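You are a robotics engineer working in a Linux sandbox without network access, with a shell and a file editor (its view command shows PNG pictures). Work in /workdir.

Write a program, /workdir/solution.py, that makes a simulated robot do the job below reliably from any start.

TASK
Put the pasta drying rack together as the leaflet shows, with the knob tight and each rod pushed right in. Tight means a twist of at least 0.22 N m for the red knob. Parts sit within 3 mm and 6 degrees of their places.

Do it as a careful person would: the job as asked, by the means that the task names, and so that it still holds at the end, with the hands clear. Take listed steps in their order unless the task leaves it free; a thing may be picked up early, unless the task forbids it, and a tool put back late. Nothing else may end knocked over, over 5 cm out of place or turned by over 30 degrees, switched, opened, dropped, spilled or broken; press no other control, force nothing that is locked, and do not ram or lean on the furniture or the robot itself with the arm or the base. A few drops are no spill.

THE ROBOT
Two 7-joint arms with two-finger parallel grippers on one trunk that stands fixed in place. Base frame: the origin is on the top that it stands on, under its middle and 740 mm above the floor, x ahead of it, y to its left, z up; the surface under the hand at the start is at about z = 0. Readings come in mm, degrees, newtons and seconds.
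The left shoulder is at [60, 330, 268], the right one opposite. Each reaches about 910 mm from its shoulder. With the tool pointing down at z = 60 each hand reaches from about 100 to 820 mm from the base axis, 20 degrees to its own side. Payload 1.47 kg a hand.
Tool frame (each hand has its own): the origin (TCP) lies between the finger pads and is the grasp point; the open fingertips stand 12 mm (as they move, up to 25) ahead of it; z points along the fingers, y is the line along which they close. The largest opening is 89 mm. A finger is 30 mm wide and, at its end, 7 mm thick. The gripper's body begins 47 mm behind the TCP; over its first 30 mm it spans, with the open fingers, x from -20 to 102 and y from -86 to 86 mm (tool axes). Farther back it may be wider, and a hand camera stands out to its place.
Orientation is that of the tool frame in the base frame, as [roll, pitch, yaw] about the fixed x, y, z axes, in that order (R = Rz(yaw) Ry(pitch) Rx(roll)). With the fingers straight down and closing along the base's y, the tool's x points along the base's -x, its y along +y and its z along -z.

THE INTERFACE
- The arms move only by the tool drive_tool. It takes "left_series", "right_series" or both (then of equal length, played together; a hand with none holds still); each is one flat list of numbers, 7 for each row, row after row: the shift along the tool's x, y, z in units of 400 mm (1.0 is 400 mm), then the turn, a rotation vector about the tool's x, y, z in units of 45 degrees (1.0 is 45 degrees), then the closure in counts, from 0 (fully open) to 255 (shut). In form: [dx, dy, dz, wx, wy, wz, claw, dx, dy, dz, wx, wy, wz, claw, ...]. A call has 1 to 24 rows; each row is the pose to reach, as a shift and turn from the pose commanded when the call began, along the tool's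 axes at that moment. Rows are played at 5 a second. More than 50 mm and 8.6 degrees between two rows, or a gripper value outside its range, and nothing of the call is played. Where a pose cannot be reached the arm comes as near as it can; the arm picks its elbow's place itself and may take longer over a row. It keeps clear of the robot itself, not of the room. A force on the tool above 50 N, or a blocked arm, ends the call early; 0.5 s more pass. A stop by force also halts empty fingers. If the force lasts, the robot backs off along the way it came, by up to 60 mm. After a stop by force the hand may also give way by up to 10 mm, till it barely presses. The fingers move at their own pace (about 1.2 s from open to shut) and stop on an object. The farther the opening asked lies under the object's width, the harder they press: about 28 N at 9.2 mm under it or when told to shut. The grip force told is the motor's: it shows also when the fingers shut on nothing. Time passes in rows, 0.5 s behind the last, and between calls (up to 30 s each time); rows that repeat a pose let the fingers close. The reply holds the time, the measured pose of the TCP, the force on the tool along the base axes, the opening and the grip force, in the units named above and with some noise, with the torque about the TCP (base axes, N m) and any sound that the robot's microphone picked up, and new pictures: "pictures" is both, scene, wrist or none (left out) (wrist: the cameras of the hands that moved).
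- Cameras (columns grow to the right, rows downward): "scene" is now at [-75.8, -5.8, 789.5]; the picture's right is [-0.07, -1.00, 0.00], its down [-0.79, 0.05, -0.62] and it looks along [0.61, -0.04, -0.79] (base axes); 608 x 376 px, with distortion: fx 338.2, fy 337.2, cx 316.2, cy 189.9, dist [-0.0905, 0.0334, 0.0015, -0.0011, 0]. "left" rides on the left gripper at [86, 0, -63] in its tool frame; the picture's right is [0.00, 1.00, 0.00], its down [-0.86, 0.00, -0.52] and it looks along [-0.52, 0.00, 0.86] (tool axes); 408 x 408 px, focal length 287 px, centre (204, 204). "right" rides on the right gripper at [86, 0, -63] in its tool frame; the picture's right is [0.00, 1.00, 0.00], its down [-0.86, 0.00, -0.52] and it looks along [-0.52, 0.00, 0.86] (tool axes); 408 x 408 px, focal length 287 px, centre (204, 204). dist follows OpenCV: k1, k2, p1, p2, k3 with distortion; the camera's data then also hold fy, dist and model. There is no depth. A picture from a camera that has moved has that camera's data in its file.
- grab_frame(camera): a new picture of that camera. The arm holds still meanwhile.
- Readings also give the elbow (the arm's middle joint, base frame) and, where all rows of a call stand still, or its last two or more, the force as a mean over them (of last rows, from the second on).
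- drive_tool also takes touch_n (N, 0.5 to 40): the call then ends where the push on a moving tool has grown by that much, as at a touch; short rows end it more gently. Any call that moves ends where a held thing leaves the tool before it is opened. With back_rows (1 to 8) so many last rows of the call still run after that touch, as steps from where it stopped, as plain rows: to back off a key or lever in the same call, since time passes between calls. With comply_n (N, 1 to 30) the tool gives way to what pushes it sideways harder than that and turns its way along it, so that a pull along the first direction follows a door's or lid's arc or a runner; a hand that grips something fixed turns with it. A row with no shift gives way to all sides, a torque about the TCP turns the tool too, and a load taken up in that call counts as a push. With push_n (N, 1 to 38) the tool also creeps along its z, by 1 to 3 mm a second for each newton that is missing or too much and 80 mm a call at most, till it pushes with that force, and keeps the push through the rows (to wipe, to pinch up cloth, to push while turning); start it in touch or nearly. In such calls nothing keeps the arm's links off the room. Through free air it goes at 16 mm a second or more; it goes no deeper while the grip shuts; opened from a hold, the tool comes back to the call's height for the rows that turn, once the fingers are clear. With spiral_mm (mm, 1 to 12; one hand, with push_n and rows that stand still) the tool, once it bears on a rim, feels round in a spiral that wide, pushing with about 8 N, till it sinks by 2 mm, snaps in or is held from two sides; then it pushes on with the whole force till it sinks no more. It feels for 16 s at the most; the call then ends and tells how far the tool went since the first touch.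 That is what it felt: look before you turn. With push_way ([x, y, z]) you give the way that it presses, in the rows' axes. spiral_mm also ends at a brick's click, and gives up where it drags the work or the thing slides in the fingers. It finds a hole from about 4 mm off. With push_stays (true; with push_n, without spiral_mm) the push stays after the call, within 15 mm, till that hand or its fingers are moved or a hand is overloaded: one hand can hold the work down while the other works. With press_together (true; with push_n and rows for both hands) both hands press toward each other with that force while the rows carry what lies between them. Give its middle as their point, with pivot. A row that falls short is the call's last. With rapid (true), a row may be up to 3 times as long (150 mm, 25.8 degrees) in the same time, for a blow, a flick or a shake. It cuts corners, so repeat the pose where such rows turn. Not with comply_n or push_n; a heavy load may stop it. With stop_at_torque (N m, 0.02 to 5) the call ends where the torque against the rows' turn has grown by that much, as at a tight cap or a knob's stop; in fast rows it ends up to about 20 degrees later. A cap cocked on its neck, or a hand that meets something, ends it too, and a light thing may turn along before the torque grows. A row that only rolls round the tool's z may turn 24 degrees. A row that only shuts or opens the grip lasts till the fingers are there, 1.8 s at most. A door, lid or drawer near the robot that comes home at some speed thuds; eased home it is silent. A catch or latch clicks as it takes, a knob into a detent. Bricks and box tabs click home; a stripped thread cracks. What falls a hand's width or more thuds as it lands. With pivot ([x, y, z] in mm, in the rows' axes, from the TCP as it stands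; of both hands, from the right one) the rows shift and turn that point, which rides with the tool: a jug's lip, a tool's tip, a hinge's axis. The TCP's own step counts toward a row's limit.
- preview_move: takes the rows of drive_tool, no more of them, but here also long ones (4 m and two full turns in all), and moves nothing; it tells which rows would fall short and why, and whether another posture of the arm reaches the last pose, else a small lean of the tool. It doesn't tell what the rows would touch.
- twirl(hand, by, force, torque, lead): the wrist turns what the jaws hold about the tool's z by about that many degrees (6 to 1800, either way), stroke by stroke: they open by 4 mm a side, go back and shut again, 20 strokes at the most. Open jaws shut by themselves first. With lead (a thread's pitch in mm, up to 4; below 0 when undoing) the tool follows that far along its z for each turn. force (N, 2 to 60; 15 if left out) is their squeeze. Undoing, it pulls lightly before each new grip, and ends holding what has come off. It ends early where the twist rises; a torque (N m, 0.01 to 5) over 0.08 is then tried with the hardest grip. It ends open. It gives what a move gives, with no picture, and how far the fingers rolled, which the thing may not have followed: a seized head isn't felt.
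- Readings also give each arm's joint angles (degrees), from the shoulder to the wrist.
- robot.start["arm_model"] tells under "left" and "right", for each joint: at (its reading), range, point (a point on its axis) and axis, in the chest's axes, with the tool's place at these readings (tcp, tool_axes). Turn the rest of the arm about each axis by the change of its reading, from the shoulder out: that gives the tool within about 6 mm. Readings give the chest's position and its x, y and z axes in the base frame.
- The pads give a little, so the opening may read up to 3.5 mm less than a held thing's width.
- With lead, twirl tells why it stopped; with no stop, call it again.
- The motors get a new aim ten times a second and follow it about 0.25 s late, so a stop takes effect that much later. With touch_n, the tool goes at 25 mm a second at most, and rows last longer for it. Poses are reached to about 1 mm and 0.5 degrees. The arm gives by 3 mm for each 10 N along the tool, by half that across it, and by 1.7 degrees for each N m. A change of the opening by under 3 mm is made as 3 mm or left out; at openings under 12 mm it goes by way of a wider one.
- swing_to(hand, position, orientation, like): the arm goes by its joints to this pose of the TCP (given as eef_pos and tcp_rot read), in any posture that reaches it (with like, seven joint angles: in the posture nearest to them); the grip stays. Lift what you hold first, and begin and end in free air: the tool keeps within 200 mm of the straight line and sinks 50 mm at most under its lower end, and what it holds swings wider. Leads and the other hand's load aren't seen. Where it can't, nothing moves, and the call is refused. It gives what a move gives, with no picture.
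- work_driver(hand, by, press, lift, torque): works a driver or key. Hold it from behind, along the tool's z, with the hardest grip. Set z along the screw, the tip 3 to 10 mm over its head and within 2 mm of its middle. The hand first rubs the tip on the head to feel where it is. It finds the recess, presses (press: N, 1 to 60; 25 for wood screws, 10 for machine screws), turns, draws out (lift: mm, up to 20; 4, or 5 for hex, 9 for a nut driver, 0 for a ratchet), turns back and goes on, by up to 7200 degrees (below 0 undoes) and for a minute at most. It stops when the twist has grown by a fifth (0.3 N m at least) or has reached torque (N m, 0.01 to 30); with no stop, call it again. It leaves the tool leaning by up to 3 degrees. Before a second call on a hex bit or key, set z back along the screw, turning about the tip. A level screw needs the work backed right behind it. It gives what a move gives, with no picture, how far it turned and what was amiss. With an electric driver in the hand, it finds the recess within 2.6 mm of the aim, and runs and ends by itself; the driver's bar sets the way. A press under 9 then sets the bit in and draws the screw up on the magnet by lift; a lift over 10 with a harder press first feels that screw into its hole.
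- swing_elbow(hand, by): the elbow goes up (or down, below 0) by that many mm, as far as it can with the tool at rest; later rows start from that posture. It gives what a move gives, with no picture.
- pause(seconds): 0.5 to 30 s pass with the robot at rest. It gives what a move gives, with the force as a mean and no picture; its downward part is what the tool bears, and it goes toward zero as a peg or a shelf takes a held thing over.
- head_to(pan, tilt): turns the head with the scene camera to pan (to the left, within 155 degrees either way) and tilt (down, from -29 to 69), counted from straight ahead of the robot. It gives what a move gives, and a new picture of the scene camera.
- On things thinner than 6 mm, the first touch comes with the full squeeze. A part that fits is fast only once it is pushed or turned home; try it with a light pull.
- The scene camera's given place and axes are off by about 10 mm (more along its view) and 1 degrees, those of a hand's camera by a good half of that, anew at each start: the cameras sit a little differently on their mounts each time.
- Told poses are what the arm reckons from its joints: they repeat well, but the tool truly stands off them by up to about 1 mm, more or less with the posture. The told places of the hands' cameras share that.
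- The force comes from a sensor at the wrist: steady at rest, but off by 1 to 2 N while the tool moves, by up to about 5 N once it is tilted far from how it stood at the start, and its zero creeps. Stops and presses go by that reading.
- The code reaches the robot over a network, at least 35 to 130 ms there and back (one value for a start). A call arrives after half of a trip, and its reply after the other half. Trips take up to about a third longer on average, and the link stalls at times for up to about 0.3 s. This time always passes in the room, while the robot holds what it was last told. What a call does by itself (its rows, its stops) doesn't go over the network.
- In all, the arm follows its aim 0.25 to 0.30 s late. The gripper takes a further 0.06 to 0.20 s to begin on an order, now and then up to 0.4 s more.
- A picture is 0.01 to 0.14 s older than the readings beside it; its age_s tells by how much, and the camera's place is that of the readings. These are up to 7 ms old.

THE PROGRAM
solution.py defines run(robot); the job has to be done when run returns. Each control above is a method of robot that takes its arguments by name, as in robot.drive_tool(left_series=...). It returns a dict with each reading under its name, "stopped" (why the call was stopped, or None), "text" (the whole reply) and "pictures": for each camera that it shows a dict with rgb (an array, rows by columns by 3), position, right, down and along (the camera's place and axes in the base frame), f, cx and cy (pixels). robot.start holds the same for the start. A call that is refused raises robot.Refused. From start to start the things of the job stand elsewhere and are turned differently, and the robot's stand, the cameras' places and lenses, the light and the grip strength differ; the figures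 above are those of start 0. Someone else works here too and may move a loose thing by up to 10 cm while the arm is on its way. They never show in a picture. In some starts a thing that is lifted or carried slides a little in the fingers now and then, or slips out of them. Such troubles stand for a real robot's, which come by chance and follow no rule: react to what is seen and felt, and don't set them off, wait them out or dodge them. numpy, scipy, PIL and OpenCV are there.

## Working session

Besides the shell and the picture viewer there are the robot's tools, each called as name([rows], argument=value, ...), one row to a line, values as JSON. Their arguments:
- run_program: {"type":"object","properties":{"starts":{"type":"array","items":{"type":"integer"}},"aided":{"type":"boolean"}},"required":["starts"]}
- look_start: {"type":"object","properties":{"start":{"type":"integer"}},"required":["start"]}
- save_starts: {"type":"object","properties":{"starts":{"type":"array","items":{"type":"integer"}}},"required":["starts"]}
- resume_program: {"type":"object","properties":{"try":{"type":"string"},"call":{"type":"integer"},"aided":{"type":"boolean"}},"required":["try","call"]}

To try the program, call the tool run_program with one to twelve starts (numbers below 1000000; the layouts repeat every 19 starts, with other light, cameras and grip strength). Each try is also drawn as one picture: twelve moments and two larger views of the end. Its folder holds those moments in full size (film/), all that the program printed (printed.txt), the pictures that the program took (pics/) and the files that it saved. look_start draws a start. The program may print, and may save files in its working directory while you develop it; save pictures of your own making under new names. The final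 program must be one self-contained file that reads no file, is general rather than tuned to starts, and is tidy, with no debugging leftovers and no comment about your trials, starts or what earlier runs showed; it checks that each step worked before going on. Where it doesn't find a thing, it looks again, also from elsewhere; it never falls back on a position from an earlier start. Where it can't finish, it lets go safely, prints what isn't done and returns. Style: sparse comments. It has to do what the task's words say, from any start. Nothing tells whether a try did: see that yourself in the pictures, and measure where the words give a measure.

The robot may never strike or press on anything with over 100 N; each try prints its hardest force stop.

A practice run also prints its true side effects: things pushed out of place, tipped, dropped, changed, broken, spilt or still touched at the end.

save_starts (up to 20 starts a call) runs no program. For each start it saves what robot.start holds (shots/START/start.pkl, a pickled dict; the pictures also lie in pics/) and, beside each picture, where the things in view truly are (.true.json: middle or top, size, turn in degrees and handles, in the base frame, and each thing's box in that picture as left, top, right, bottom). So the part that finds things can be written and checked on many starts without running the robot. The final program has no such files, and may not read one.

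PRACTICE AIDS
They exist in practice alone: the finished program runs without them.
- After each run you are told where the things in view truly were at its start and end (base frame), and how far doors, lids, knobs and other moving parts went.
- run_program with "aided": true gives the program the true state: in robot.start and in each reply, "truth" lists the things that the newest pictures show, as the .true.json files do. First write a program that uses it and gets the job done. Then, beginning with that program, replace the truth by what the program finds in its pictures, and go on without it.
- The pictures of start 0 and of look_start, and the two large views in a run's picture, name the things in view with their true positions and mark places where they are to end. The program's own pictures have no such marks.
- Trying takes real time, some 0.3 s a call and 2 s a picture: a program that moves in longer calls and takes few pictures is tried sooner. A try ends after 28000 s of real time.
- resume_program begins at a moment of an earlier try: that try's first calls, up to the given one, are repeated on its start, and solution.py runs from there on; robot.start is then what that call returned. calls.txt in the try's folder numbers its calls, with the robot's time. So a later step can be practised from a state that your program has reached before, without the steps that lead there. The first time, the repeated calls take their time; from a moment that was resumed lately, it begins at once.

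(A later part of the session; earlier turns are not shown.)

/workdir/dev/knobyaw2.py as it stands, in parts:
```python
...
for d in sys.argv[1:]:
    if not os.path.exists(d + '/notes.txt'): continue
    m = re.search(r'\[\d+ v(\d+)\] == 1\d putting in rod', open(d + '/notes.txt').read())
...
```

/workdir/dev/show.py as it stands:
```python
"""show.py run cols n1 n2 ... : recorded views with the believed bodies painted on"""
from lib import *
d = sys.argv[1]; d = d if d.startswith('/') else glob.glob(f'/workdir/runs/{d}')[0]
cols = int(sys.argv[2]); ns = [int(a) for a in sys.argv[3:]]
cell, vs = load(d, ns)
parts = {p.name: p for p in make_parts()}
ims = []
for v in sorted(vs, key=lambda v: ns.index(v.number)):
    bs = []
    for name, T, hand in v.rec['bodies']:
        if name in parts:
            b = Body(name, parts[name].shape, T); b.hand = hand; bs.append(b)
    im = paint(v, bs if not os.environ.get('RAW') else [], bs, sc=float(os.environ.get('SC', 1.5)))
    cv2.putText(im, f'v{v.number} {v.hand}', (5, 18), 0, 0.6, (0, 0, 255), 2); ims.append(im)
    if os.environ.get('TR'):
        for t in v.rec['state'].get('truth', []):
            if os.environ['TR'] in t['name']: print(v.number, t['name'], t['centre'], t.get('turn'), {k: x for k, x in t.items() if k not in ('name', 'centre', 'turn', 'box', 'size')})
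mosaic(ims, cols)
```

View /tmp/a.png

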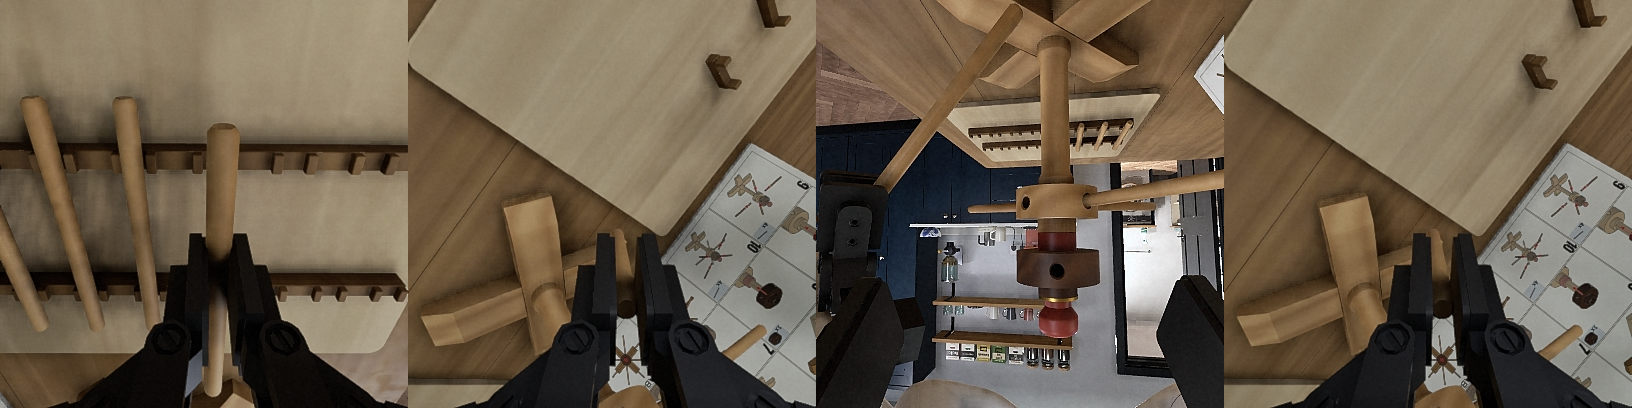

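```bash
cd /workdir; sed -n 150,365p src/c_vision.py
```

```text
def swung(T, d, hinge):
    return hinge @ nudge(np.eye(4), d) @ inv(hinge) @ T


def twist_rows(slopes, arms, R):
    """Slopes against a shift and a turn, both given in the axes R."""
    return np.c_[slopes @ R, np.radians(np.cross(arms, slopes)) @ R]


def support(views, body, scenery, cameras=None):
    """The share of the body's visible edges that the pictures show, and how much edge is visible."""
    found = total = 0.0
    for k, view in enumerate(views):
        seen = view.match(body, scenery, 2, None if cameras is None else cameras[k])
        if seen:
            _, offsets, clear, weights, _, _ = seen
            found += (weights * clear * np.exp(-offsets ** 2)).sum()
            total += weights.sum()
    return Support(found / (total + 4), total)


def fit(views, doubts, scenery, slacks=None, reaches=(4, 3, 2, 2), priors=None, mounts=None, starts=None):
    """Moves the bodies in doubts (body: six deviations) till their edges lie on the pictures' edges.

    A mounted body moves with its base, which comes before it. A slack (mm, degrees) lets a view's
    camera stand off its told pose; a list of starts for the cameras is left at their fitted poses.
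    With mounts (hand: camera in the tool frame) those are corrected too. Returns each body's support."""
    bodies, given = list(doubts), priors or {}
    bases = [bodies.index(b.base) if b.base in doubts else None for b in bodies]
    slacks = [(0.3, 0.06)] * len(views) if slacks is None else slacks
    spread = np.concatenate([doubts[b] for b in bodies] + [np.repeat(s, 3) for s in slacks] + [np.repeat((8, 1), 3)] * 2)
    state, priors, hinges = np.zeros((len(spread) // 6, 6)), [], []
    for k, (body, base) in enumerate(zip(bodies, bases)):
        priors.append(given.get(body, body.T) if base is None else priors[base] @ body.seat)
        hinges.append(hinge_of(body, priors[k]))
        own = body.T if base is None else priors[base] @ body.place
        state[k] = gap(inv(hinges[k]) @ own @ inv(priors[k]) @ hinges[k], np.eye(4))
    for j, camera in enumerate(starts or []):
        state[len(bodies) + j] = gap(camera, views[j].camera)

    def cameras():
        return [nudge(v.camera if mounts is None else v.tools[v.hand] @ nudge(mounts[v.hand], state[HANDS.index(v.hand) - 2]),
                      state[len(bodies) + j]) for j, v in enumerate(views)]

    for reach in reaches:
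        rows, offsets, weights, groups = [], [], [], []
        for j, (view, camera) in enumerate(zip(views, cameras())):
            for k, body in enumerate(bodies):
                seen = view.match(body, scenery, reach, camera)
                if seen is None:
                    continue
                points, offset, clear, weight, numbers, slopes = seen
                J = np.zeros((len(points),) + state.shape)
                while k is not None:
                    hinge = view.tools[body.hand] if body.hand else hinges[k]
                    J[:, k] = twist_rows(slopes, points - apply(hinge, state[k, :3]), hinge[:3, :3])
                    k = bases[k]
                J[:, len(bodies) + j] = -twist_rows(slopes, points - camera[:3, 3], np.eye(3))
                if mounts is not None:
                    J[:, HANDS.index(view.hand) - 2] = -twist_rows(slopes, points - camera[:3, 3], view.tools[view.hand][:3, :3])
                rows.append(J.reshape(len(points), -1))
                offsets.append(offset)
                weights.append(clear * weight)
                groups.append(numbers + 1000 * len(groups))
        if not rows:
            break
        J, offsets, weights = np.concatenate(rows), np.concatenate(offsets), np.concatenate(weights)
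        groups = np.unique(np.concatenate(groups), return_inverse=True)[1]
        member = csr_matrix((np.ones(len(groups)), (groups, np.arange(len(groups)))))
        step, scale = np.zeros(state.size), reach / 4
        for _ in range(4):
            w = weights / (1 + ((offsets - J @ step) / scale) ** 2) ** 1.5 / scale ** 2
            # Each edge as a whole may seem shifted by a fraction of a pixel.
            shared, shared_offset = member @ (J * w[:, None]), member @ (w * offsets)
            share = 1 / (member @ w + 1 / 0.2 ** 2)
            H = J.T @ (J * w[:, None]) - shared.T @ (shared * share[:, None]) + np.diag(spread ** -2.0)
            step = np.linalg.solve(H, J.T @ (w * offsets) - shared.T @ (share * shared_offset) - state.ravel() / spread ** 2)
        state += step.reshape(-1, 6)
        for k, (body, base) in enumerate(zip(bodies, bases)):
            T = swung(priors[k], state[k], hinges[k])
            body.T = T if base is None else body.base.T @ inv(priors[base]) @ T
    found = {body: support(views, body, scenery, cameras()) for body in bodies}
    if starts:
        starts[:] = cameras()
    if mounts is not None:
        for k, hand in enumerate(HANDS):
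            mounts[hand] = nudge(mounts[hand], state[k - 2])
        for view in views:
            view.camera = view.tools[view.hand] @ mounts[view.hand]
    return found


def hunt(views, body, doubt, scenery, tries=3000, keep=4, riders=()):
    """Poses within the doubt where the edges of the body and its riders run roughly along the pictures', best first."""
    rng = np.random.default_rng(1)
    hinge, doubt = hinge_of(body, body.T), np.asarray(doubt, float)
    outlines = []
    for view in views:
        points, ways, weights, _ = map(np.concatenate, zip(*(view.edges(b, scenery) for b in (body, *riders))))
        k = rng.permutation(len(points))[:110 + 25 * len(riders)]
        outer = view.tools[body.hand] if body.hand else hinge
        if len(k) > 3:
            outlines.append((view, inv(outer) @ view.camera, apply(inv(outer), points[k]), ways[k] @ outer[:3, :3], weights[k]))
    if not outlines:
        return [body.T]

    def rate(moves, blur):
        R = Rotation.from_rotvec(moves[:, 3:], degrees=True).as_matrix().transpose(0, 2, 1)
        total = -0.01 * ((moves / doubt) ** 2).sum(1) * sum(o[4].sum() for o in outlines) / 6
        for view, camera, points, ways, weights in outlines:
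            moved = points @ R + moves[:, None, :3]
            uv = view.project(moved, camera)[0]
            t = view.project(moved + ways @ R, camera)[0] - uv
            grain = cv2.remap(cv2.GaussianBlur(view.grain, (0, 0), blur), uv.astype(np.float32), None, cv2.INTER_LINEAR)
            agree = (grain[..., 0] * (t[..., 1] ** 2 - t[..., 0] ** 2) - 2 * grain[..., 1] * t.prod(-1)) / ((t ** 2).sum(-1) + 1e-9)
            total += np.maximum(agree, -0.1) @ weights
        return total

    def distinct(moves, scores, n):
        lever = np.r_[np.ones(3), np.full(3, np.radians(body.shape.radius) / 2)]
        chosen = []
        for k in np.argsort(-scores)[:400]:
            if len(chosen) < n and all(np.linalg.norm((moves[k] - m) * lever) > 2.5 for m in chosen):
                chosen.append(moves[k])
        return np.array(chosen)

    moves = rng.uniform(-1.8, 1.8, (tries, 6)) * doubt
    moves[0] = 0
    moves = distinct(moves, rate(moves, 2.5), 24)
    for blur, shrink in ((2.0, 0.35), (1.3, 0.18), (0.8, 0.08)):
        cloud = moves[:, None] + rng.normal(size=(len(moves), 50, 6)) * doubt * shrink * (np.arange(50) > 0)[:, None]
        scores = rate(cloud.reshape(-1, 6), blur).reshape(len(moves), -1)
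        moves, scores = cloud[np.arange(len(moves)), scores.argmax(1)], scores.max(1)
    return [swung(body.T, d, hinge) for d in distinct(moves, scores, keep)]


def locate(views, body, doubt, scenery, slacks=None, tries=3000):
    """Searches the body's doubt and leaves it at the best fitting pose. Returns the share of its edges found."""
    prior, results = body.T, []
    for start in [prior] + hunt(views, body, doubt, scenery, tries):
        body.T = start
        score = fit(views, {body: doubt}, scenery, slacks, (3, 2, 2), {body: prior})[body].share
        results.append((score, body.T))
    score, body.T = max(results, key=lambda r: r[0])
    return score


class Ground:
    """The views' edges laid flat on a grid at any height over table and trays, to search for shapes."""

    def __init__(self, views, area, cell, scenery=(), trays=()):
        self.cell, self.levels = cell, {}
        spans = [np.arange(low, high, cell) for low, high in zip(np.min(area, 0)[:2], np.max(area, 0)[:2])]
        self.points = np.dstack([*np.meshgrid(*spans, indexing='ij'), np.zeros((len(spans[0]), len(spans[1])))])
        self.points[..., 2] = floor_at(self.points, trays)
        coarse = self.points[::4, ::4] + 20 * EZ
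        self.views = []
        for view in views:
            free = view.project(coarse)[1]
            free[free] = ~view.hidden(coarse[free], scenery, view.camera[:3, 3])
            free = cv2.resize(cv2.erode(free.astype(np.uint8), np.ones((3, 3))), self.points.shape[1::-1])
            if free.sum() > 50:
                i, j = np.nonzero(free)
                window = np.s_[i.min():i.max() + 2, j.min():j.max() + 2]
                self.views.append((view, window, free[window]))

    def level(self, z):
        if z not in self.levels:
            total, count = np.zeros(self.points.shape[:2] + (2,)), np.full(self.points.shape[:2], 1e-9)
            for view, window, free in self.views:
                uv, inside = view.project(self.points[window] + z * EZ)
                grain = cv2.remap(view.grain, uv.astype(np.float32), None, cv2.INTER_LINEAR)
                angle = np.arctan2(grain[..., 1], grain[..., 0]) / 2
                normal = np.dstack([np.cos(angle), np.sin(angle)])
                dx, dy = np.gradient(view.project(self.points[window] * [1, 1, 0] + z * EZ)[0], axis=(0, 1))
                angle = 2 * np.arctan2((normal * dy).sum(2), (normal * dx).sum(2))
                weight = inside * free * np.abs(dx[..., 0] * dy[..., 1] - dx[..., 1] * dy[..., 0])
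                total[window] += np.dstack([np.cos(angle), np.sin(angle)]) * (weight * np.linalg.norm(grain, axis=2))[..., None]
                count[window] += weight
            self.levels[z] = cv2.GaussianBlur((total / count[..., None]).astype(np.float32), (0, 0), 0.8)
        return self.levels[z]

    def scan(self, shape, rest, period, keep):
        """The best places for the shape lying as in rest, turned about the vertical: (score, pose)."""
        eye = apply(inv(rest), [0, 0, 3000])
        points, ways, weights, numbers = shape.samples(eye)
        seen = ~shape.hides(points, eye)
        points, ways = apply(rest, points), ways @ rest[:3, :3].T
        seen &= (weights > 0.55) & (np.abs(ways[:, 2]) < 0.6)
        points, ways, numbers = points[seen], ways[seen], numbers[seen]
        weights = np.bincount(numbers)[numbers] ** -0.3
        heights = np.round(points[:, 2] / 5) * 5
        pad = int(np.linalg.norm(points[:, :2], axis=1).max() / self.cell) + 2
        m, n = self.points.shape[:2]
        best, best_yaw = np.full((m, n), -1.0, np.float32), np.zeros((m, n))
        layers = {z: np.pad(self.level(z), ((pad, pad), (pad, pad), (0, 0))).transpose(2, 0, 1).copy() for z in set(heights)}
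        for yaw in np.linspace(0, period, max(1, int(np.radians(period) * pad / 1.6)), False):
            cells = np.round(apply(turn(EZ, yaw), points)[:, :2] / self.cell).astype(int) + pad
            angle = 2 * (np.arctan2(ways[:, 1], ways[:, 0]) + np.radians(yaw + 90))
            score = np.zeros((m, n), np.float32)
            for (i, j), z, a, w in zip(cells, heights, angle, weights / weights.sum()):
                for layer, factor in zip(layers[z], (np.cos(a), np.sin(a))):
                    cv2.scaleAdd(layer[i:i + m, j:j + n], w * factor, score, score)
            best_yaw[score > best] = yaw
            best = np.maximum(best, score)
        i, j = np.nonzero(best >= cv2.dilate(best, np.ones((9, 9))))
        order = np.argsort(-best[i, j])[:keep]
        return [(best[a, b], upright(*self.points[a, b], best_yaw[a, b]) @ rest) for a, b in zip(i[order], j[order])]


def floor_at(points, trays):
    """The height of the table or tray under these points."""
    z = np.zeros(np.shape(points)[:-1])
    for tray in trays:
        z = np.where((np.abs(apply(inv(tray.T), points)[..., :2]) < TRAY_HALF).all(-1), TRAY_Z, z)
    return z
```

```bash
cd /workdir; cat src/f_parts.py src/h_survey.py
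```

```text
# ---------------------------------------------------------------- finding the parts

class Part(Body):
    """A part of the rack. Its rests are the ways it may lie: (pose on the floor, period of yaw, doubt in its lean).

    It looks the same when turned by one of its twins, or turned over by one of its flips.
    Its aim is the base and seat that it is meant for, and how far out of that seat it can stick."""

    def __init__(self, name, shape, colour, rests, twins, grasps, flips=()):
        super().__init__(name, shape)
        self.colour, self.rests, self.twins, self.grasps = colour, rests, twins, grasps
        self.flips = [np.eye(4), *flips]
        self.slender = name == 'post' or name.startswith('rod')
        self.play = self.origin = self.held_width = self.aim = None


def resting(shape, R=np.eye(4), period=360, lean_doubt=1.0, lift=0.0):
    skin = apply(R, shape.skin)
    return shift(*-apply(R, shape.middle)[:2], lift - skin[:, 2].min()) @ R, period, lean_doubt


def spins(n):
    return [turn(EZ, 360 * k / n) for k in range(n)]


def make_parts():
    side, parts = turn(EY, 90), []
    for name in ('notched foot', 'arched foot'):
        s = foot_shape(name == 'notched foot')
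        rests = [resting(s, period=180, lean_doubt=lean_doubt, lift=lift) for lean_doubt, lift in ((1, 0), (4, 4), (8, 16))]
        parts.append(Part(name, s, 'pale', rests, spins(2), foot_grasps()))
    s = post_shape()
    rests = [resting(s, side, lift=9), resting(s, side, lean_doubt=3), resting(s, side, lean_doubt=8, lift=14)]
    parts.append(Part('post', s, 'pale', rests, spins(4), post_grasps()))
    for name, first_bore in FIRST_BORE.items():
        s = hub_shape(first_bore)
        rests = [resting(s, period=90, lean_doubt=10), resting(s, side, lean_doubt=8), resting(s, turn(EY, 180), 90, 10)]
        parts.append(Part(name, s, name[:4], rests, spins(4), hub_grasps()))
    s = collar_shape()
    rests = [resting(s, period=90, lean_doubt=3), resting(s, turn(EY, 30), lean_doubt=10),
             resting(s, turn(EY, 30) @ turn(EZ, 45), lean_doubt=10), resting(s, side, 180, 20)]
    parts.append(Part('collar', s, 'red', rests, spins(4), collar_grasps(), [shift(z=COLLAR_H) @ turn(EX, 180)]))
    s = washer_shape()
    rests = [resting(s, period=1, lift=8), resting(s, period=1, lean_doubt=8)]
    parts.append(Part('washer', s, 'pale', rests, spins(12), washer_grasps()))
    s = knob_shape()
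    rests = [resting(s, period=1, lean_doubt=2), resting(s, turn(EY, 70), lean_doubt=12), resting(s, turn(EY, 180), 1, 15)]
    parts.append(Part('knob', s, 'red', rests, spins(12), knob_grasps()))
    s = rod_shape()
    rests = [resting(s, side, 180, lean_doubt, lift) for lean_doubt, lift in ((1, 12), (3, 0), (7, 8), (8, 22))]
    parts += [Part(f'rod {k + 1}', s, 'pale', rests, spins(12), rod_grasps(), [turn(EX, 180)]) for k in range(8)]
    return parts


def colour_of(views, body, scenery):
    tints = [tint for tint in (view.tint(body, scenery) for view in views) if tint is not None]
    if not tints:
        return None
    red, yellow, light = np.median(tints, 0)
    return 'red' if red - yellow > 0.2 else 'dark' if light < -0.34 and red - yellow > -0.1 else 'pale'


def best_views(views, body, scenery, n):
    """The views that show most of the body, and largest."""
    middle = apply(body.T, body.shape.middle)
    worth = [view.edges(body, scenery)[2].sum() / np.linalg.norm(view.camera[:3, 3] - middle) for view in views]
    return [views[k] for k in np.argsort(worth)[::-1][:n] if worth[k] > 0.3 * max(worth)]


def overlaps(body, others):
    points = apply(body.T, body.shape.middle + 0.6 * (body.shape.skin[::7] - body.shape.middle))
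    for other in others:
        if other is not body and not other.hand:
            local = apply(inv(other.T), points)
            inside = sum((local @ faces[:, :3].T - faces[:, 3]).max(1) < 0 for faces in other.shape.solids)
            if (inside > 0).mean() > 0.3:
                return True
    return False


def runs_on(views, part, scenery):
    """Whether the edges go on past a slender part's ends, as those of a tray or the leaflet do."""
    if not part.slender:
        return False
    T, shown = part.T, []
    for k in (-1, 1, 0):
        part.T = T @ shift(z=k * part.shape.radius)
        share, visible = support(views, part, scenery)
        shown.append(np.array([share, share * visible]))
    return any((beyond > 0.72 * shown[2]).all() for beyond in shown[:2])


def search(part, views, ground, scenery, slack=(0.7, 0.12), keep=8, sure=0.74, least=0.6):
    """Looks for the part all over the ground. Sets its pose and returns the support, or 0 if it isn't there."""
    old, best, others = part.T, (least, None), [b for b in scenery if b is not part]
    for rest, period, lean_doubt in part.rests:
        for _, part.T in ground.scan(part.shape, rest, period, keep):
            near = best_views(views, part, others, 3)
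            if overlaps(part, others) or colour_of(near, part, others) != part.colour:
                continue
            slide = 2 + lean_doubt / 4
            doubt = (slide, slide, slide, lean_doubt, lean_doubt, 3 + lean_doubt)
            score = locate(near, part, doubt, others, [slack] * len(near), int(200 * lean_doubt))
            if score > best[0] and not overlaps(part, others) and not runs_on(near, part, others):
                best = score, part.T
            if best[0] > sure:
                break
        if best[0] > sure:
            break
    part.T = old if best[1] is None else best[1]
    return 0 if best[1] is None else best[0]
# ---------------------------------------------------------------- the survey

def around(azimuth):
    return [azimuth + d for d in (0, 20, -20, 45, -45)]


class Survey(Cell):
    """Finds the things on the table and calibrates the hands' cameras on them."""

    def __init__(self, robot):
        super().__init__(robot)
        self.parts = {part.name: part for part in make_parts()}
        self.rods = [part for part in self.parts.values() if part.name.startswith('rod')]
        self.leaflet, self.trays = Body('leaflet', leaflet_shape()), []

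    @property
    def area(self):
        """Corners of the table's stretch in front of the leaflet."""
        return apply(self.leaflet.T, [(x, y, 0) for x in (-30, 490) for y in (-640, 640)])

    @property
    def ahead(self):
        return heading(self.leaflet.T[:3, 0])

    @property
    def enough(self):
        """The share of a part's edges that has to show; less after a mishap, in case the light is poor."""
        return max(0.52 - 0.02 * self.dither, 0.42)

    def add(self, body):
        if body not in self.bodies:
            self.bodies.append(body)

    def look_at(self, arm, target, distance, azimuths, tilts):
        """A picture of the target from the first azimuth and tilt, or as near to them as the arm gets."""
        ways = [(a, t) for a in azimuths for t in tilts]
        costs = [abs(wrap(a - azimuths[0])) / 40 + abs(t - tilts[0]) / 15 for a, t in ways]
        options = arm.postures([[gaze(target, distance, a, t)] for a, t in ways], costs, arm.room(other=[]), 20)
        try:
            arm.make_room(options)
            arm.follow(options)
        except Failed:
            return []
        return [self.look(arm.hand)]

    def find_leaflet(self):
        for pan, tilt in ((0, 57), (0, 66), (-25, 57), (25, 57)):
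            view = self.view(self.call('head_to', pan=pan, tilt=tilt)['pictures']['scene'])
            found = []
            for _, self.leaflet.T in Ground([view], [(-100, -500), (800, 500)], 8).scan(self.leaflet.shape, np.eye(4), 360, 4):
                found.append((locate([view], self.leaflet, (12, 12, 1, 0.1, 0.1, 2), [], [(8, 1)], 600), self.leaflet.T))
            score, self.leaflet.T = max(found, key=lambda f: f[0])
            note('leaflet', round(score, 2), self.leaflet.T[:3, 3])  #DEV
            if score > 0.6:
                return self.add(self.leaflet)
        raise Failed('the leaflet was not found')

    def measure_leaflet(self):
        """The upper arms pass close over the leaflet's stand, so a hand's camera tells where exactly it is."""
        middle, rough = apply(self.leaflet.T, (-77, 0, 134)), self.leaflet.T
        views = self.look_at(self.arms['left'], middle, 400, around(self.ahead + 180), (35, 20, 50))
        score = locate(views, self.leaflet, (12, 12, 0.5, 0.1, 0.1, 1.2), [], tries=3000)
        note(f'leaflet close {score:.2f}', gap(self.leaflet.T, rough))  #DEV
        if score < 0.5:
            self.leaflet.T = rough

    def overview(self, arm, across, from_behind):
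        target = apply(self.leaflet.T, (260 if from_behind else 210, across, 0))
        tilts = (8, 20, -5, -20) if from_behind else (15, 30, 45)
        return self.look_at(arm, target, 400, around(self.ahead + 180 * from_behind), tilts)

    def calibrate(self, views):
        """Takes pictures of the notched foot from several sides and corrects the cameras' mounts by them."""
        foot, close = self.parts['notched foot'], []
        for view in views[::-1]:
            if search(foot, [view], Ground([view], self.area, 3, [self.leaflet]), [self.leaflet], (6, 0.5), 3):
                break
        else:
            return None
        self.add(foot)
        for arm in self.arms.values():
            for distance, azimuth, tilts in ((300, 0, (30, 45)), (220, 90, (45, 30, 55)), (270, 180, (30, 15, 45, 0))):
                close += self.look_at(arm, foot.T[:3, 3], distance, around(self.ahead - arm.chain.side * azimuth), tilts)
        rough, starts = foot.T, []
        for view in close:
            foot.T = rough
            locate([view], foot, (7, 7, 5, 0.5, 0.5, 1), self.bodies, tries=2000)
            starts.append(rough @ inv(foot.T) @ view.camera)
        foot.T, mounts = rough, dict(self.mounts)
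        flat = {foot: upright(*rough[:2, 3], 0, heading(rough[:3, 0]))}
        fit(close, {foot: (8, 8, 0.7, 0.1, 0.1, 3)}, self.bodies, [(0.4, 0.08)] * len(close), (3, 2, 2, 2), flat, mounts, starts)
        good = [view.hand for view in close if support([view], foot, self.bodies).share > 0.45]
        note('calibration', [round(support([view], foot, self.bodies).share, 2) for view in close])  #DEV
        if len(good) < len(close) or min(good.count(hand) for hand in HANDS) < 2:
            return None
        self.mounts = mounts
        for view in views:
            view.camera = view.tools[view.hand] @ mounts[view.hand]
        return close

    def find_trays(self, views):
        found = []
        for _, T in Ground(views, self.area, 6, [self.leaflet]).scan(tray_shape(), np.eye(4), 180, 5):
            tray = Body('tray', tray_shape(), T)
            found.append((locate(views, tray, (5, 5, 0.5, 0.1, 0.1, 1.5), [self.leaflet], tries=400), tray))
        self.trays = [tray for score, tray in sorted(found, key=lambda f: -f[0])[:2] if score > 0.65]
        self.bodies += self.trays

    def find_row(self, views):
        """Finds the rods' rails, then a rod in each of their slots."""
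        row = Body('row', row_shape())
        row.T = Ground(views, self.area, 4, [self.leaflet]).scan(row.shape, np.eye(4), 180, 1)[0][1]
        if locate(views, row, (4, 4, 0.5, 0.1, 0.1, 1), [], tries=400) < 0.4:
            return
        slots = []
        for y in np.r_[ROD_ROW[0] - 38, ROD_ROW, ROD_ROW[-1] + 38]:
            rod = Body('rod', self.rods[0].shape, row.T @ shift(0, y, 27) @ turn(EY, 90))
            near = best_views(views, rod, self.bodies, 3)
            slots.append((locate(near, rod, (3, 3, 0.5, 0.3, 0.3, 0.7), self.bodies, tries=300), rod.T))
        first = int(np.argmax([sum(score for score, _ in slots[k:k + 8]) for k in range(3)]))
        note('slots', [round(score, 2) for score, _ in slots])  #DEV
        self.add(Body('rails', props_shape((-42, 42), 4.5, 145, 29), row.T @ shift(y=38 * (first - 1))))
        for rod, (score, T) in zip(self.rods, slots[first:]):
            if score > 0.45:
                rod.T = T
                self.add(rod)

    def find_parts(self, views):
        grounds = {cell: Ground(views, self.area, cell, [self.leaflet], self.trays) for cell in (2, 3)}
        for part in self.parts.values():
            if part not in self.bodies and part not in self.rods:
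                score = search(part, views, grounds[3 if part.shape.radius > 100 else 2], self.bodies)
                note(part.name, round(score, 2))  #DEV
                if score:
                    self.add(part)

    def add_props(self):
        """The cradle and the pedestal stay behind on the tray when their parts are taken."""
        post, washer = self.parts['post'], self.parts['washer']
        if post in self.bodies and post.T[2, 3] > 31:
            self.add(Body('cradle', props_shape((50, 133), 6, 21, 38), upright(*post.T[:2, 3], 0, heading(post.T[:3, 2]))))
        if washer in self.bodies and washer.T[2, 3] > 15:
            self.add(Body('pedestal', props_shape((0,), 6, 6, 18), upright(*washer.T[:2, 3], 0)))

    def survey(self):
        self.bodies = []
        self.find_leaflet()
        views = [view for across in (300, 0) for arm in self.arms.values() for view in self.overview(arm, arm.chain.side * across, False)]
        for _ in range(3):
            close = self.calibrate(views)
            if close:
                break
            views += [view for arm in self.arms.values() for view in self.overview(arm, 0, False)]
        else:
            raise Failed('the cameras could not be calibrated on the notched foot')
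        views += close + [view for arm in self.arms.values() for view in self.overview(arm, arm.chain.side * 300, True)]
        self.find_trays(views)
        self.find_row(views)
        self.find_parts(views)
        doubts = {body: (2, 2, 1.5, 1, 1, 1.5) for body in self.bodies if body in self.parts.values() and body not in self.rods}
        doubts.update({tray: (2, 2, 0.5, 0.05, 0.05, 0.5) for tray in self.trays})
        fit(views, doubts, self.bodies, [(0.4, 0.08)] * len(views), (2, 2), mounts=self.mounts)
        self.add_props()
        self.measure_leaflet()

    def eye_for(self, spot):
        return min(self.arms.values(), key=lambda a: np.linalg.norm(a.chain.shoulder - spot) + 500 * (a.load is not None))

    def look_closely(self, part, views):
        """Adds two views from across the part's length, which tell its height and tilt. Returns whether it is there."""
        middle, across, others = apply(part.T, part.shape.middle), heading(part.T[:3, 2]) + 90, [b for b in self.bodies if b is not part]
        for azimuth in (across, across + 180):
            views += self.look_at(self.eye_for(middle), middle, 260, around(azimuth), (35, 20, 50))
        near = best_views(views, part, others, 4)
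        rough = part.T  #DEV
        score = locate(near, part, (4, 4, 5, 5, 5, 5), others, [(0.7, 0.12)] * len(near))
        note(f' closely {score:.2f}', gap(part.T, rough))  #DEV
        if part.slender:
            part.T = part.T @ turn(EZ, heading(-part.T[2, :3]))
        return score > self.enough + 0.08 and not runs_on(near, part, others)

    def find_again(self, part):
        """Looks for a part round its last known place, then all over the table."""
        spots = [] if part.T is None else [apply(part.T, part.shape.middle) * [1, 1, 0]]
        spots += [apply(self.leaflet.T, (x, y, 0)) for x in (310, 110) for y in (-150, 150, -420, 420)]
        loose, views = [body for body in self.bodies if body.seat is None], []
        for spot in spots:
            arm = self.eye_for(spot)
            outward = heading(spot - arm.chain.shoulder)
            views += self.look_at(arm, spot, 330, around(outward), (20, 35, 50))
            views += self.look_at(arm, spot, 330, around(outward + 180), (15, 0, -15, -30))
            score = search(part, views, Ground(views, [spot - 260, spot + 260], 2, loose, self.trays), self.bodies)
            note(f'find {part.name} at', spot, f'{score:.2f}', *([part.T[:3, 3], part.T[:3, 2]] if score else []))  #DEV
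            if score and self.look_closely(part, views):
                return self.add(part)
        raise Failed(f'the {part.name} was not found')
```

```bash
cd /workdir; grep -H "in hand" runs/03[5-9]_*/notes.txt runs/04[0-7]_*/notes.txt | awk '{for(i=1;i<=NF;i++) if($i=="hand"){m=$(i+1)>$(i+2)?$(i+1):$(i+2); n++; if(m<0.5) print}} END{print n}' | sed 's/notes.txt//; s/runs.//' | cut -c1-130 | head -40; sed -n 1,60p dev/lib.py | cut -c1-170
```

```text
035_start20/:[55 v20]  width 44.0 in hand 0.40 0.40 [ 2.91  0.16 -0.89  0.26  1.33 -0.11]
035_start20/:[62 v22]  width 44.0 in hand 0.33 0.27 [-0.01  0.21  0.1  -0.28 -0.55 -0.03]
035_start20/:[65 v24]  width 44.0 in hand 0.32 0.28 [-0.38 -2.68 -5.46 -0.32  4.17 -2.4 ]
035_start20/:[68 v26]  width 44.0 in hand 0.27 0.24 [ 1.54 -1.09 -0.61  0.7  -0.52 -0.94]
035_start20/:[73 v27]  width 44.0 in hand 0.35 0.29 [-2.05  3.31  6.11 -0.82 -4.14  2.84]
035_start25/:[90 v30]  width 16.0 in hand 0.49 0.43 [ 0.35 -0.98 -0.02  0.29 -0.01  0.06]
035_start26/:[56 v20]  width 43.9 in hand 0.35 0.30 [ 3.14 -0.18 -0.05  0.27  3.27  0.13]
035_start26/:[63 v22]  width 43.9 in hand 0.33 0.26 [-2.05 -0.34  0.58  0.97 -2.47 -0.05]
035_start26/:[107 v26]  width 43.9 in hand 0.41 0.38 [ 2.91 -0.02 -0.29  0.48 -0.22  0.04]
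035_start26/:[153 v32]  width 43.9 in hand 0.37 0.35 [ 0.19  0.42 -0.41 -0.46 -0.14 -0.03]
035_start26/:[199 v36]  width 43.9 in hand 0.43 0.39 [-2.18  0.07 -0.14  0.26 -0.12 -0.07]
035_start26/:[252 v42]  width 43.9 in hand 0.39 0.37 [ 2.46  0.27  0.05 -0.11 -0.48  0.11]
035_start26/:[291 v46]  width 43.9 in hand 0.41 0.38 [-0.66 -0.05 -0.25  0.57 -0.26  0.02]
035_start26/:[341 v52]  width 43.9 in hand 0.43 0.42 [ 0.88  0.14  0.11 -0.09  0.08 -0.  ]
035_start26/:[392 v56]  width 43.9 in hand 0.44 0.41 [ 0.15 -0.1  -0.19  0.44  0.09  0.02]
035_start26/:[444 v62]  width 43.9 in hand 0.37 0.32 [ 0.99  0.48 -0.28 -0.77 -0.08  0.02]
035_start26/:[480 v66]  width 43.9 in hand 0.40 0.36 [-0.47 -0.21 -0.06  0.4   0.09 -0.06]
035_start26/:[528 v72]  width 43.9 in hand 0.40 0.36 [ 3.4   0.24  0.17 -0.19  0.1  -0.03]
035_start26/:[569 v76]  width 43.9 in hand 0.40 0.35 [ 0.88  0.06 -0.2   0.33  0.12  0.04]
035_start26/:[621 v82]  width 43.9 in hand 0.39 0.35 [ 0.72  0.46  0.22 -1.72 -0.69 -0.43]
035_start26/:[664 v86]  width 43.9 in hand 0.37 0.33 [ 0.06  0.6  -0.38 -1.44  0.51  0.27]
035_start26/:[707 v89]  width 43.9 in hand 0.38 0.37 [ 4.58 -0.54 -1.53 -0.39  5.42 -1.29]
037_start38/:[300 v96]  width 33.3 in hand 0.46 0.41 [ 0.25  0.23 -0.31 -0.29  0.23  0.32]
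037_start43/:[726 v231]  width 9.7 in hand 0.49 0.48 [-0.63  0.12 -0.5  -0.08 -2.89 -0.1 ]
037_start44/:[376 v105]  width 33.7 in hand 0.33 0.47 [-0.02  0.35  9.44 -1.28 -1.54 -0.28]
037_start45/:[261 v86]  width 33.1 in hand 0.42 0.36 [-3.18 -0.18  2.07 -0.05 -3.05  0.05]
037_start45/:[264 v88]  width 33.1 in hand 0.42 0.37 [ 1.16 -0.18 -0.94  0.43  0.68  0.08]
037_start45/:[374 v124]  width 9.8 in hand 0.43 0.40 [-1.52 -0.3  -4.9   0.26 -3.31  0.24]
038_start47/:[257 v85]  width 33.5 in hand 0.47 0.44 [-1.48  0.06  1.8  -0.38  0.15 -0.29]
043_start58/:[293 v96]  width 33.5 in hand 0.47 0.43 [ 0.32 -0.42  0.3   0.29  0.41 -0.22]
043_start59/:[124 v42]  width 33.1 in hand 0.14 0.16 [-21.62  -2.02  -8.7    2.21 -14.76  -2.84]
043_start59/:[640 v201]  width 9.6 in hand 0.37 0.31 [-0.68  0.01  1.05  0.06  3.39 -0.33]
043_start59/:[648 v204]  width 9.6 in hand 0.34 0.31 [-0.04 -0.2   0.13  0.13 -0.04  0.05]
043_start63/:[93 v33]  width 15.9 in hand 0.47 0.43 [ 2.62 -0.06  0.47 -0.53  0.47  0.39]
047_start68/:[435 v138]  width 9.6 in hand 0.24 0.25 [-11.51   2.02 -11.85  -1.42  -0.15  -2.03]
047_start68/:[442 v141]  width 9.6 in hand 0.33 0.35 [-11.24   0.18  -2.89  -0.07   2.72   0.29]
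047_start68/:[455 v145]  width 9.6 in hand 0.28 0.27 [ 1.03 -0.06  2.55  0.01  0.47 -0.07]
047_start68/:[465 v148]  width 9.6 in hand 0.28 0.33 [ 7.61 -0.14  7.49  0.13 17.15  0.59]
047_start68/:[479 v152]  width 9.6 in hand 0.32 0.33 [ 9.58  0.4  10.94 -0.39 11.84 -1.06]
2466
"""from lib import *  : loads all of src into this namespace, with helpers for offline work"""
import glob, pickle, sys, json, time, os
for _f in sorted(glob.glob('/workdir/src/[a-y]_*.py')):
    exec(compile(open(_f).read(), _f, 'exec'))
np.set_printoptions(precision=2, suppress=True, linewidth=200)
note = print
class FakeRobot:
    class Refused(Exception): pass
    def __init__(s, start): s.start = start
def shot(i): return pickle.load(open(f'/workdir/shots/{i}/start.pkl', 'rb'))
def truth(i):
    seen = {}
    for c in ['scene', 'left', 'right']:
        for t in json.load(open(f'/workdir/shots/{i}/pics/000_{c}.true.json'))['things']: seen[(t['name'], tuple(t['centre']))] = t
    return list(seen.values())
def paint(view, bodies, scenery=(), sc=2, camera=None):
    im = cv2.resize(np.ascontiguousarray(view.rgb[..., ::-1]), None, fx=sc, fy=sc, interpolation=cv2.INTER_CUBIC)
    for k, b in enumerate(bodies):
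        P = view.edges(b, scenery, camera)[0]
        for p in (view.project(P, camera)[0] + .5) * sc - .5: cv2.circle(im, tuple(np.round(p * 8).astype(int)), 8, [(0, 255, 0), (255, 255, 0), (255, 0, 255), (0, 255, 2
    return im
def mosaic(ims, cols, out='/tmp/s.png'):
    h = max(i.shape[0] for i in ims); w = max(i.shape[1] for i in ims)
    W = np.zeros(((len(ims) + cols - 1) // cols * h, cols * w, 3), np.uint8)
    for k, im in enumerate(ims): W[k // cols * h:k // cols * h + im.shape[0], k % cols * w:k % cols * w + im.shape[1]] = im
    cv2.imwrite(out, W)
def rundir(i):
    return sorted(d for d in glob.glob(f'/workdir/runs/00[678]_start{i}'))[-1]
def load(d, numbers=None, cell=None, start=None):
    """views recorded in a run folder"""
    out = []
    for f in sorted(glob.glob(d + '/v*.pkl')):
        n = int(f[-7:-4])
        if numbers is not None and n not in numbers: continue
        r = pickle.load(open(f, 'rb'))
        if cell is None:
            cell = Cell(FakeRobot(shot(int(d.split('start')[-1].split('_')[0].strip('/')) % 19) if start is None else start))
        cell.state.update(r['state']); cell.mounts.update(r['mounts'])
        v = cell.view(r['picture'], r['hand']); v.rec = r; v.number = n; out.append(v)
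    return cell, out
def bgr(v): return np.ascontiguousarray(v.rgb[..., ::-1])
def run_truth(vs):
    seen = {}
    for v in vs:
        for t in v.rec['state'].get('truth', []): seen[(t['name'], tuple(t['centre']))] = t
    return list(seen.values())
def survey_data(i):
    c,vs=load(rundir(i)); m,T=pickle.load(open(f'/workdir/dev/cache/cal{i}.pkl','rb'))
    c.mounts.update(m)
    for v in vs[1:]: v.camera=v.tools[v.hand]@m[v.hand]
    return c,vs,T
def ortho(v,xs,ys,z):
    P=np.dstack([*np.meshgrid(xs,ys,indexing='ij'),np.full((len(xs),len(ys)),z)])
    uv,ins=v.project(P)
    return cv2.remap(bgr(v),uv.astype(np.float32),None,cv2.INTER_CUBIC)*ins[...,None].astype(np.uint8)
def job_from(path, cls=None, start=None):
    """an offline job from a checkpoint"""
    ns = globals()
    if 'restore' not in ns:
        src = open('/workdir/dev/rec.py').read()
```

```bash
cd /workdir; f() { grep -B$3 -A$4 -F "$2" runs/$1/notes.txt | sed -E 's/notc .* knob [0-9.]+//' | cut -c1-150; echo; }; f 043_start59 "[124 v42]  width" 3 5;  f 043_start59 "[640 v201]  width" 4 12; cd dev; export OMP_NUM_THREADS=1; SC=1 python3 show.py 043_start59 4 40 41 199 200
```

```text
[113 v39] == 4 fitting the pale hub t=199 real=388 cpu=62 rss=264
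[118 v40] take pale hub: right cost 3.6 w34 tilt 0 seen 0.83 [-0.05  1.01  0.17  0.06 -0.15 -0.01]
[121 v41]  between the fingers 0.84 [ 0.01  0.04  0.06 -0.02  0.01 -0.38]
[124 v42]  width 33.1 in hand 0.14 0.16 [-21.62  -2.02  -8.7    2.21 -14.76  -2.84]
[125 v42]    ! drive_tool stopped in row 1 (right hand): the held thing left the tool; the commanded pose is now the measured one
[125 v42] MISHAP Failed('the pale hub is not where it should be') | stopped in row 1 (right hand): the held thing left the tool; the commanded pose is
[125 v42] == 4 fitting the pale hub t=218 real=412 cpu=66 rss=264
[131 v44]    0.78/0.78/706: notc 0.84 arch 0.77 post 0.75 [ 0.29 -0.39 -0.12 -0.26 -0.11  1.27]
[135 v46] find pale hub at [ 538.43 -391.82    0.  ] 0.81 [ 556.76 -386.97   10.1 ] [-0.01  0.    1.  ]

[626 v197] take rod 7: left cost 1.8 w10 tilt 0 seen 0.88 [-0.17  0.34  0.09  0.16  0.03 -0.18]
[629 v198]  between the fingers 0.84 [-0.23  0.31 -0.01 -0.15 -0.01  0.03]
[632 v199]  width 9.6 in hand 0.66 0.66 [ 0.21 -0.09  1.62  0.07  2.04  0.38]
[638 v199]  watch (180, 100, 12, 180) blur 0.25
[640 v201]  width 9.6 in hand 0.37 0.31 [-0.68  0.01  1.05  0.06  3.39 -0.33]
[640 v201]    0.75/0.75/431:  rod  0.38 [ 1.31 -0.66  0.27  0.23  0.03 -0.13] [-0.31  0.03  0.59 -0.05 -0.19 -0.01]
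[643 v201]  team [ 0.04 -0.51 -0.86] aide [-0.11  0.4  -0.91] -75
[644 v202]    0.69/0.69/501:  [-0.39  0.16  0.02 -0.06  0.    0.39]
[646 v202]  hold None 33.6 [-1.2 -0.2  0.6]
[648 v204]  width 9.6 in hand 0.34 0.31 [-0.04 -0.2   0.13  0.13 -0.04  0.05]
[649 v204]    ! swing_to heard: thud, thud
[649 v204]    ! swing_to stopped (left hand): the held thing left the tool; the commanded pose is now the measured one
[649 v204] MISHAP Failed('the rod 7 is not where it should be') | stopped (left hand): the held thing left the tool; the commanded pose is now the mea
[649 v204] == 17 putting in rod 7 t=1270 real=2574 cpu=275 rss=277
[658 v206]    0.72/0.72/858:  [ 0.25 -0.21  0.43  0.   -0.07  0.5 ]
[662 v208] find rod 7 at [371.11 165.87   0.  ] 0.85 [370.98 108.92  11.11] [ 0.75  0.66 -0.  ]
[669 v210]  closely 0.90 [-1.04 -1.65 -5.43  0.49  0.4  -0.03]
```

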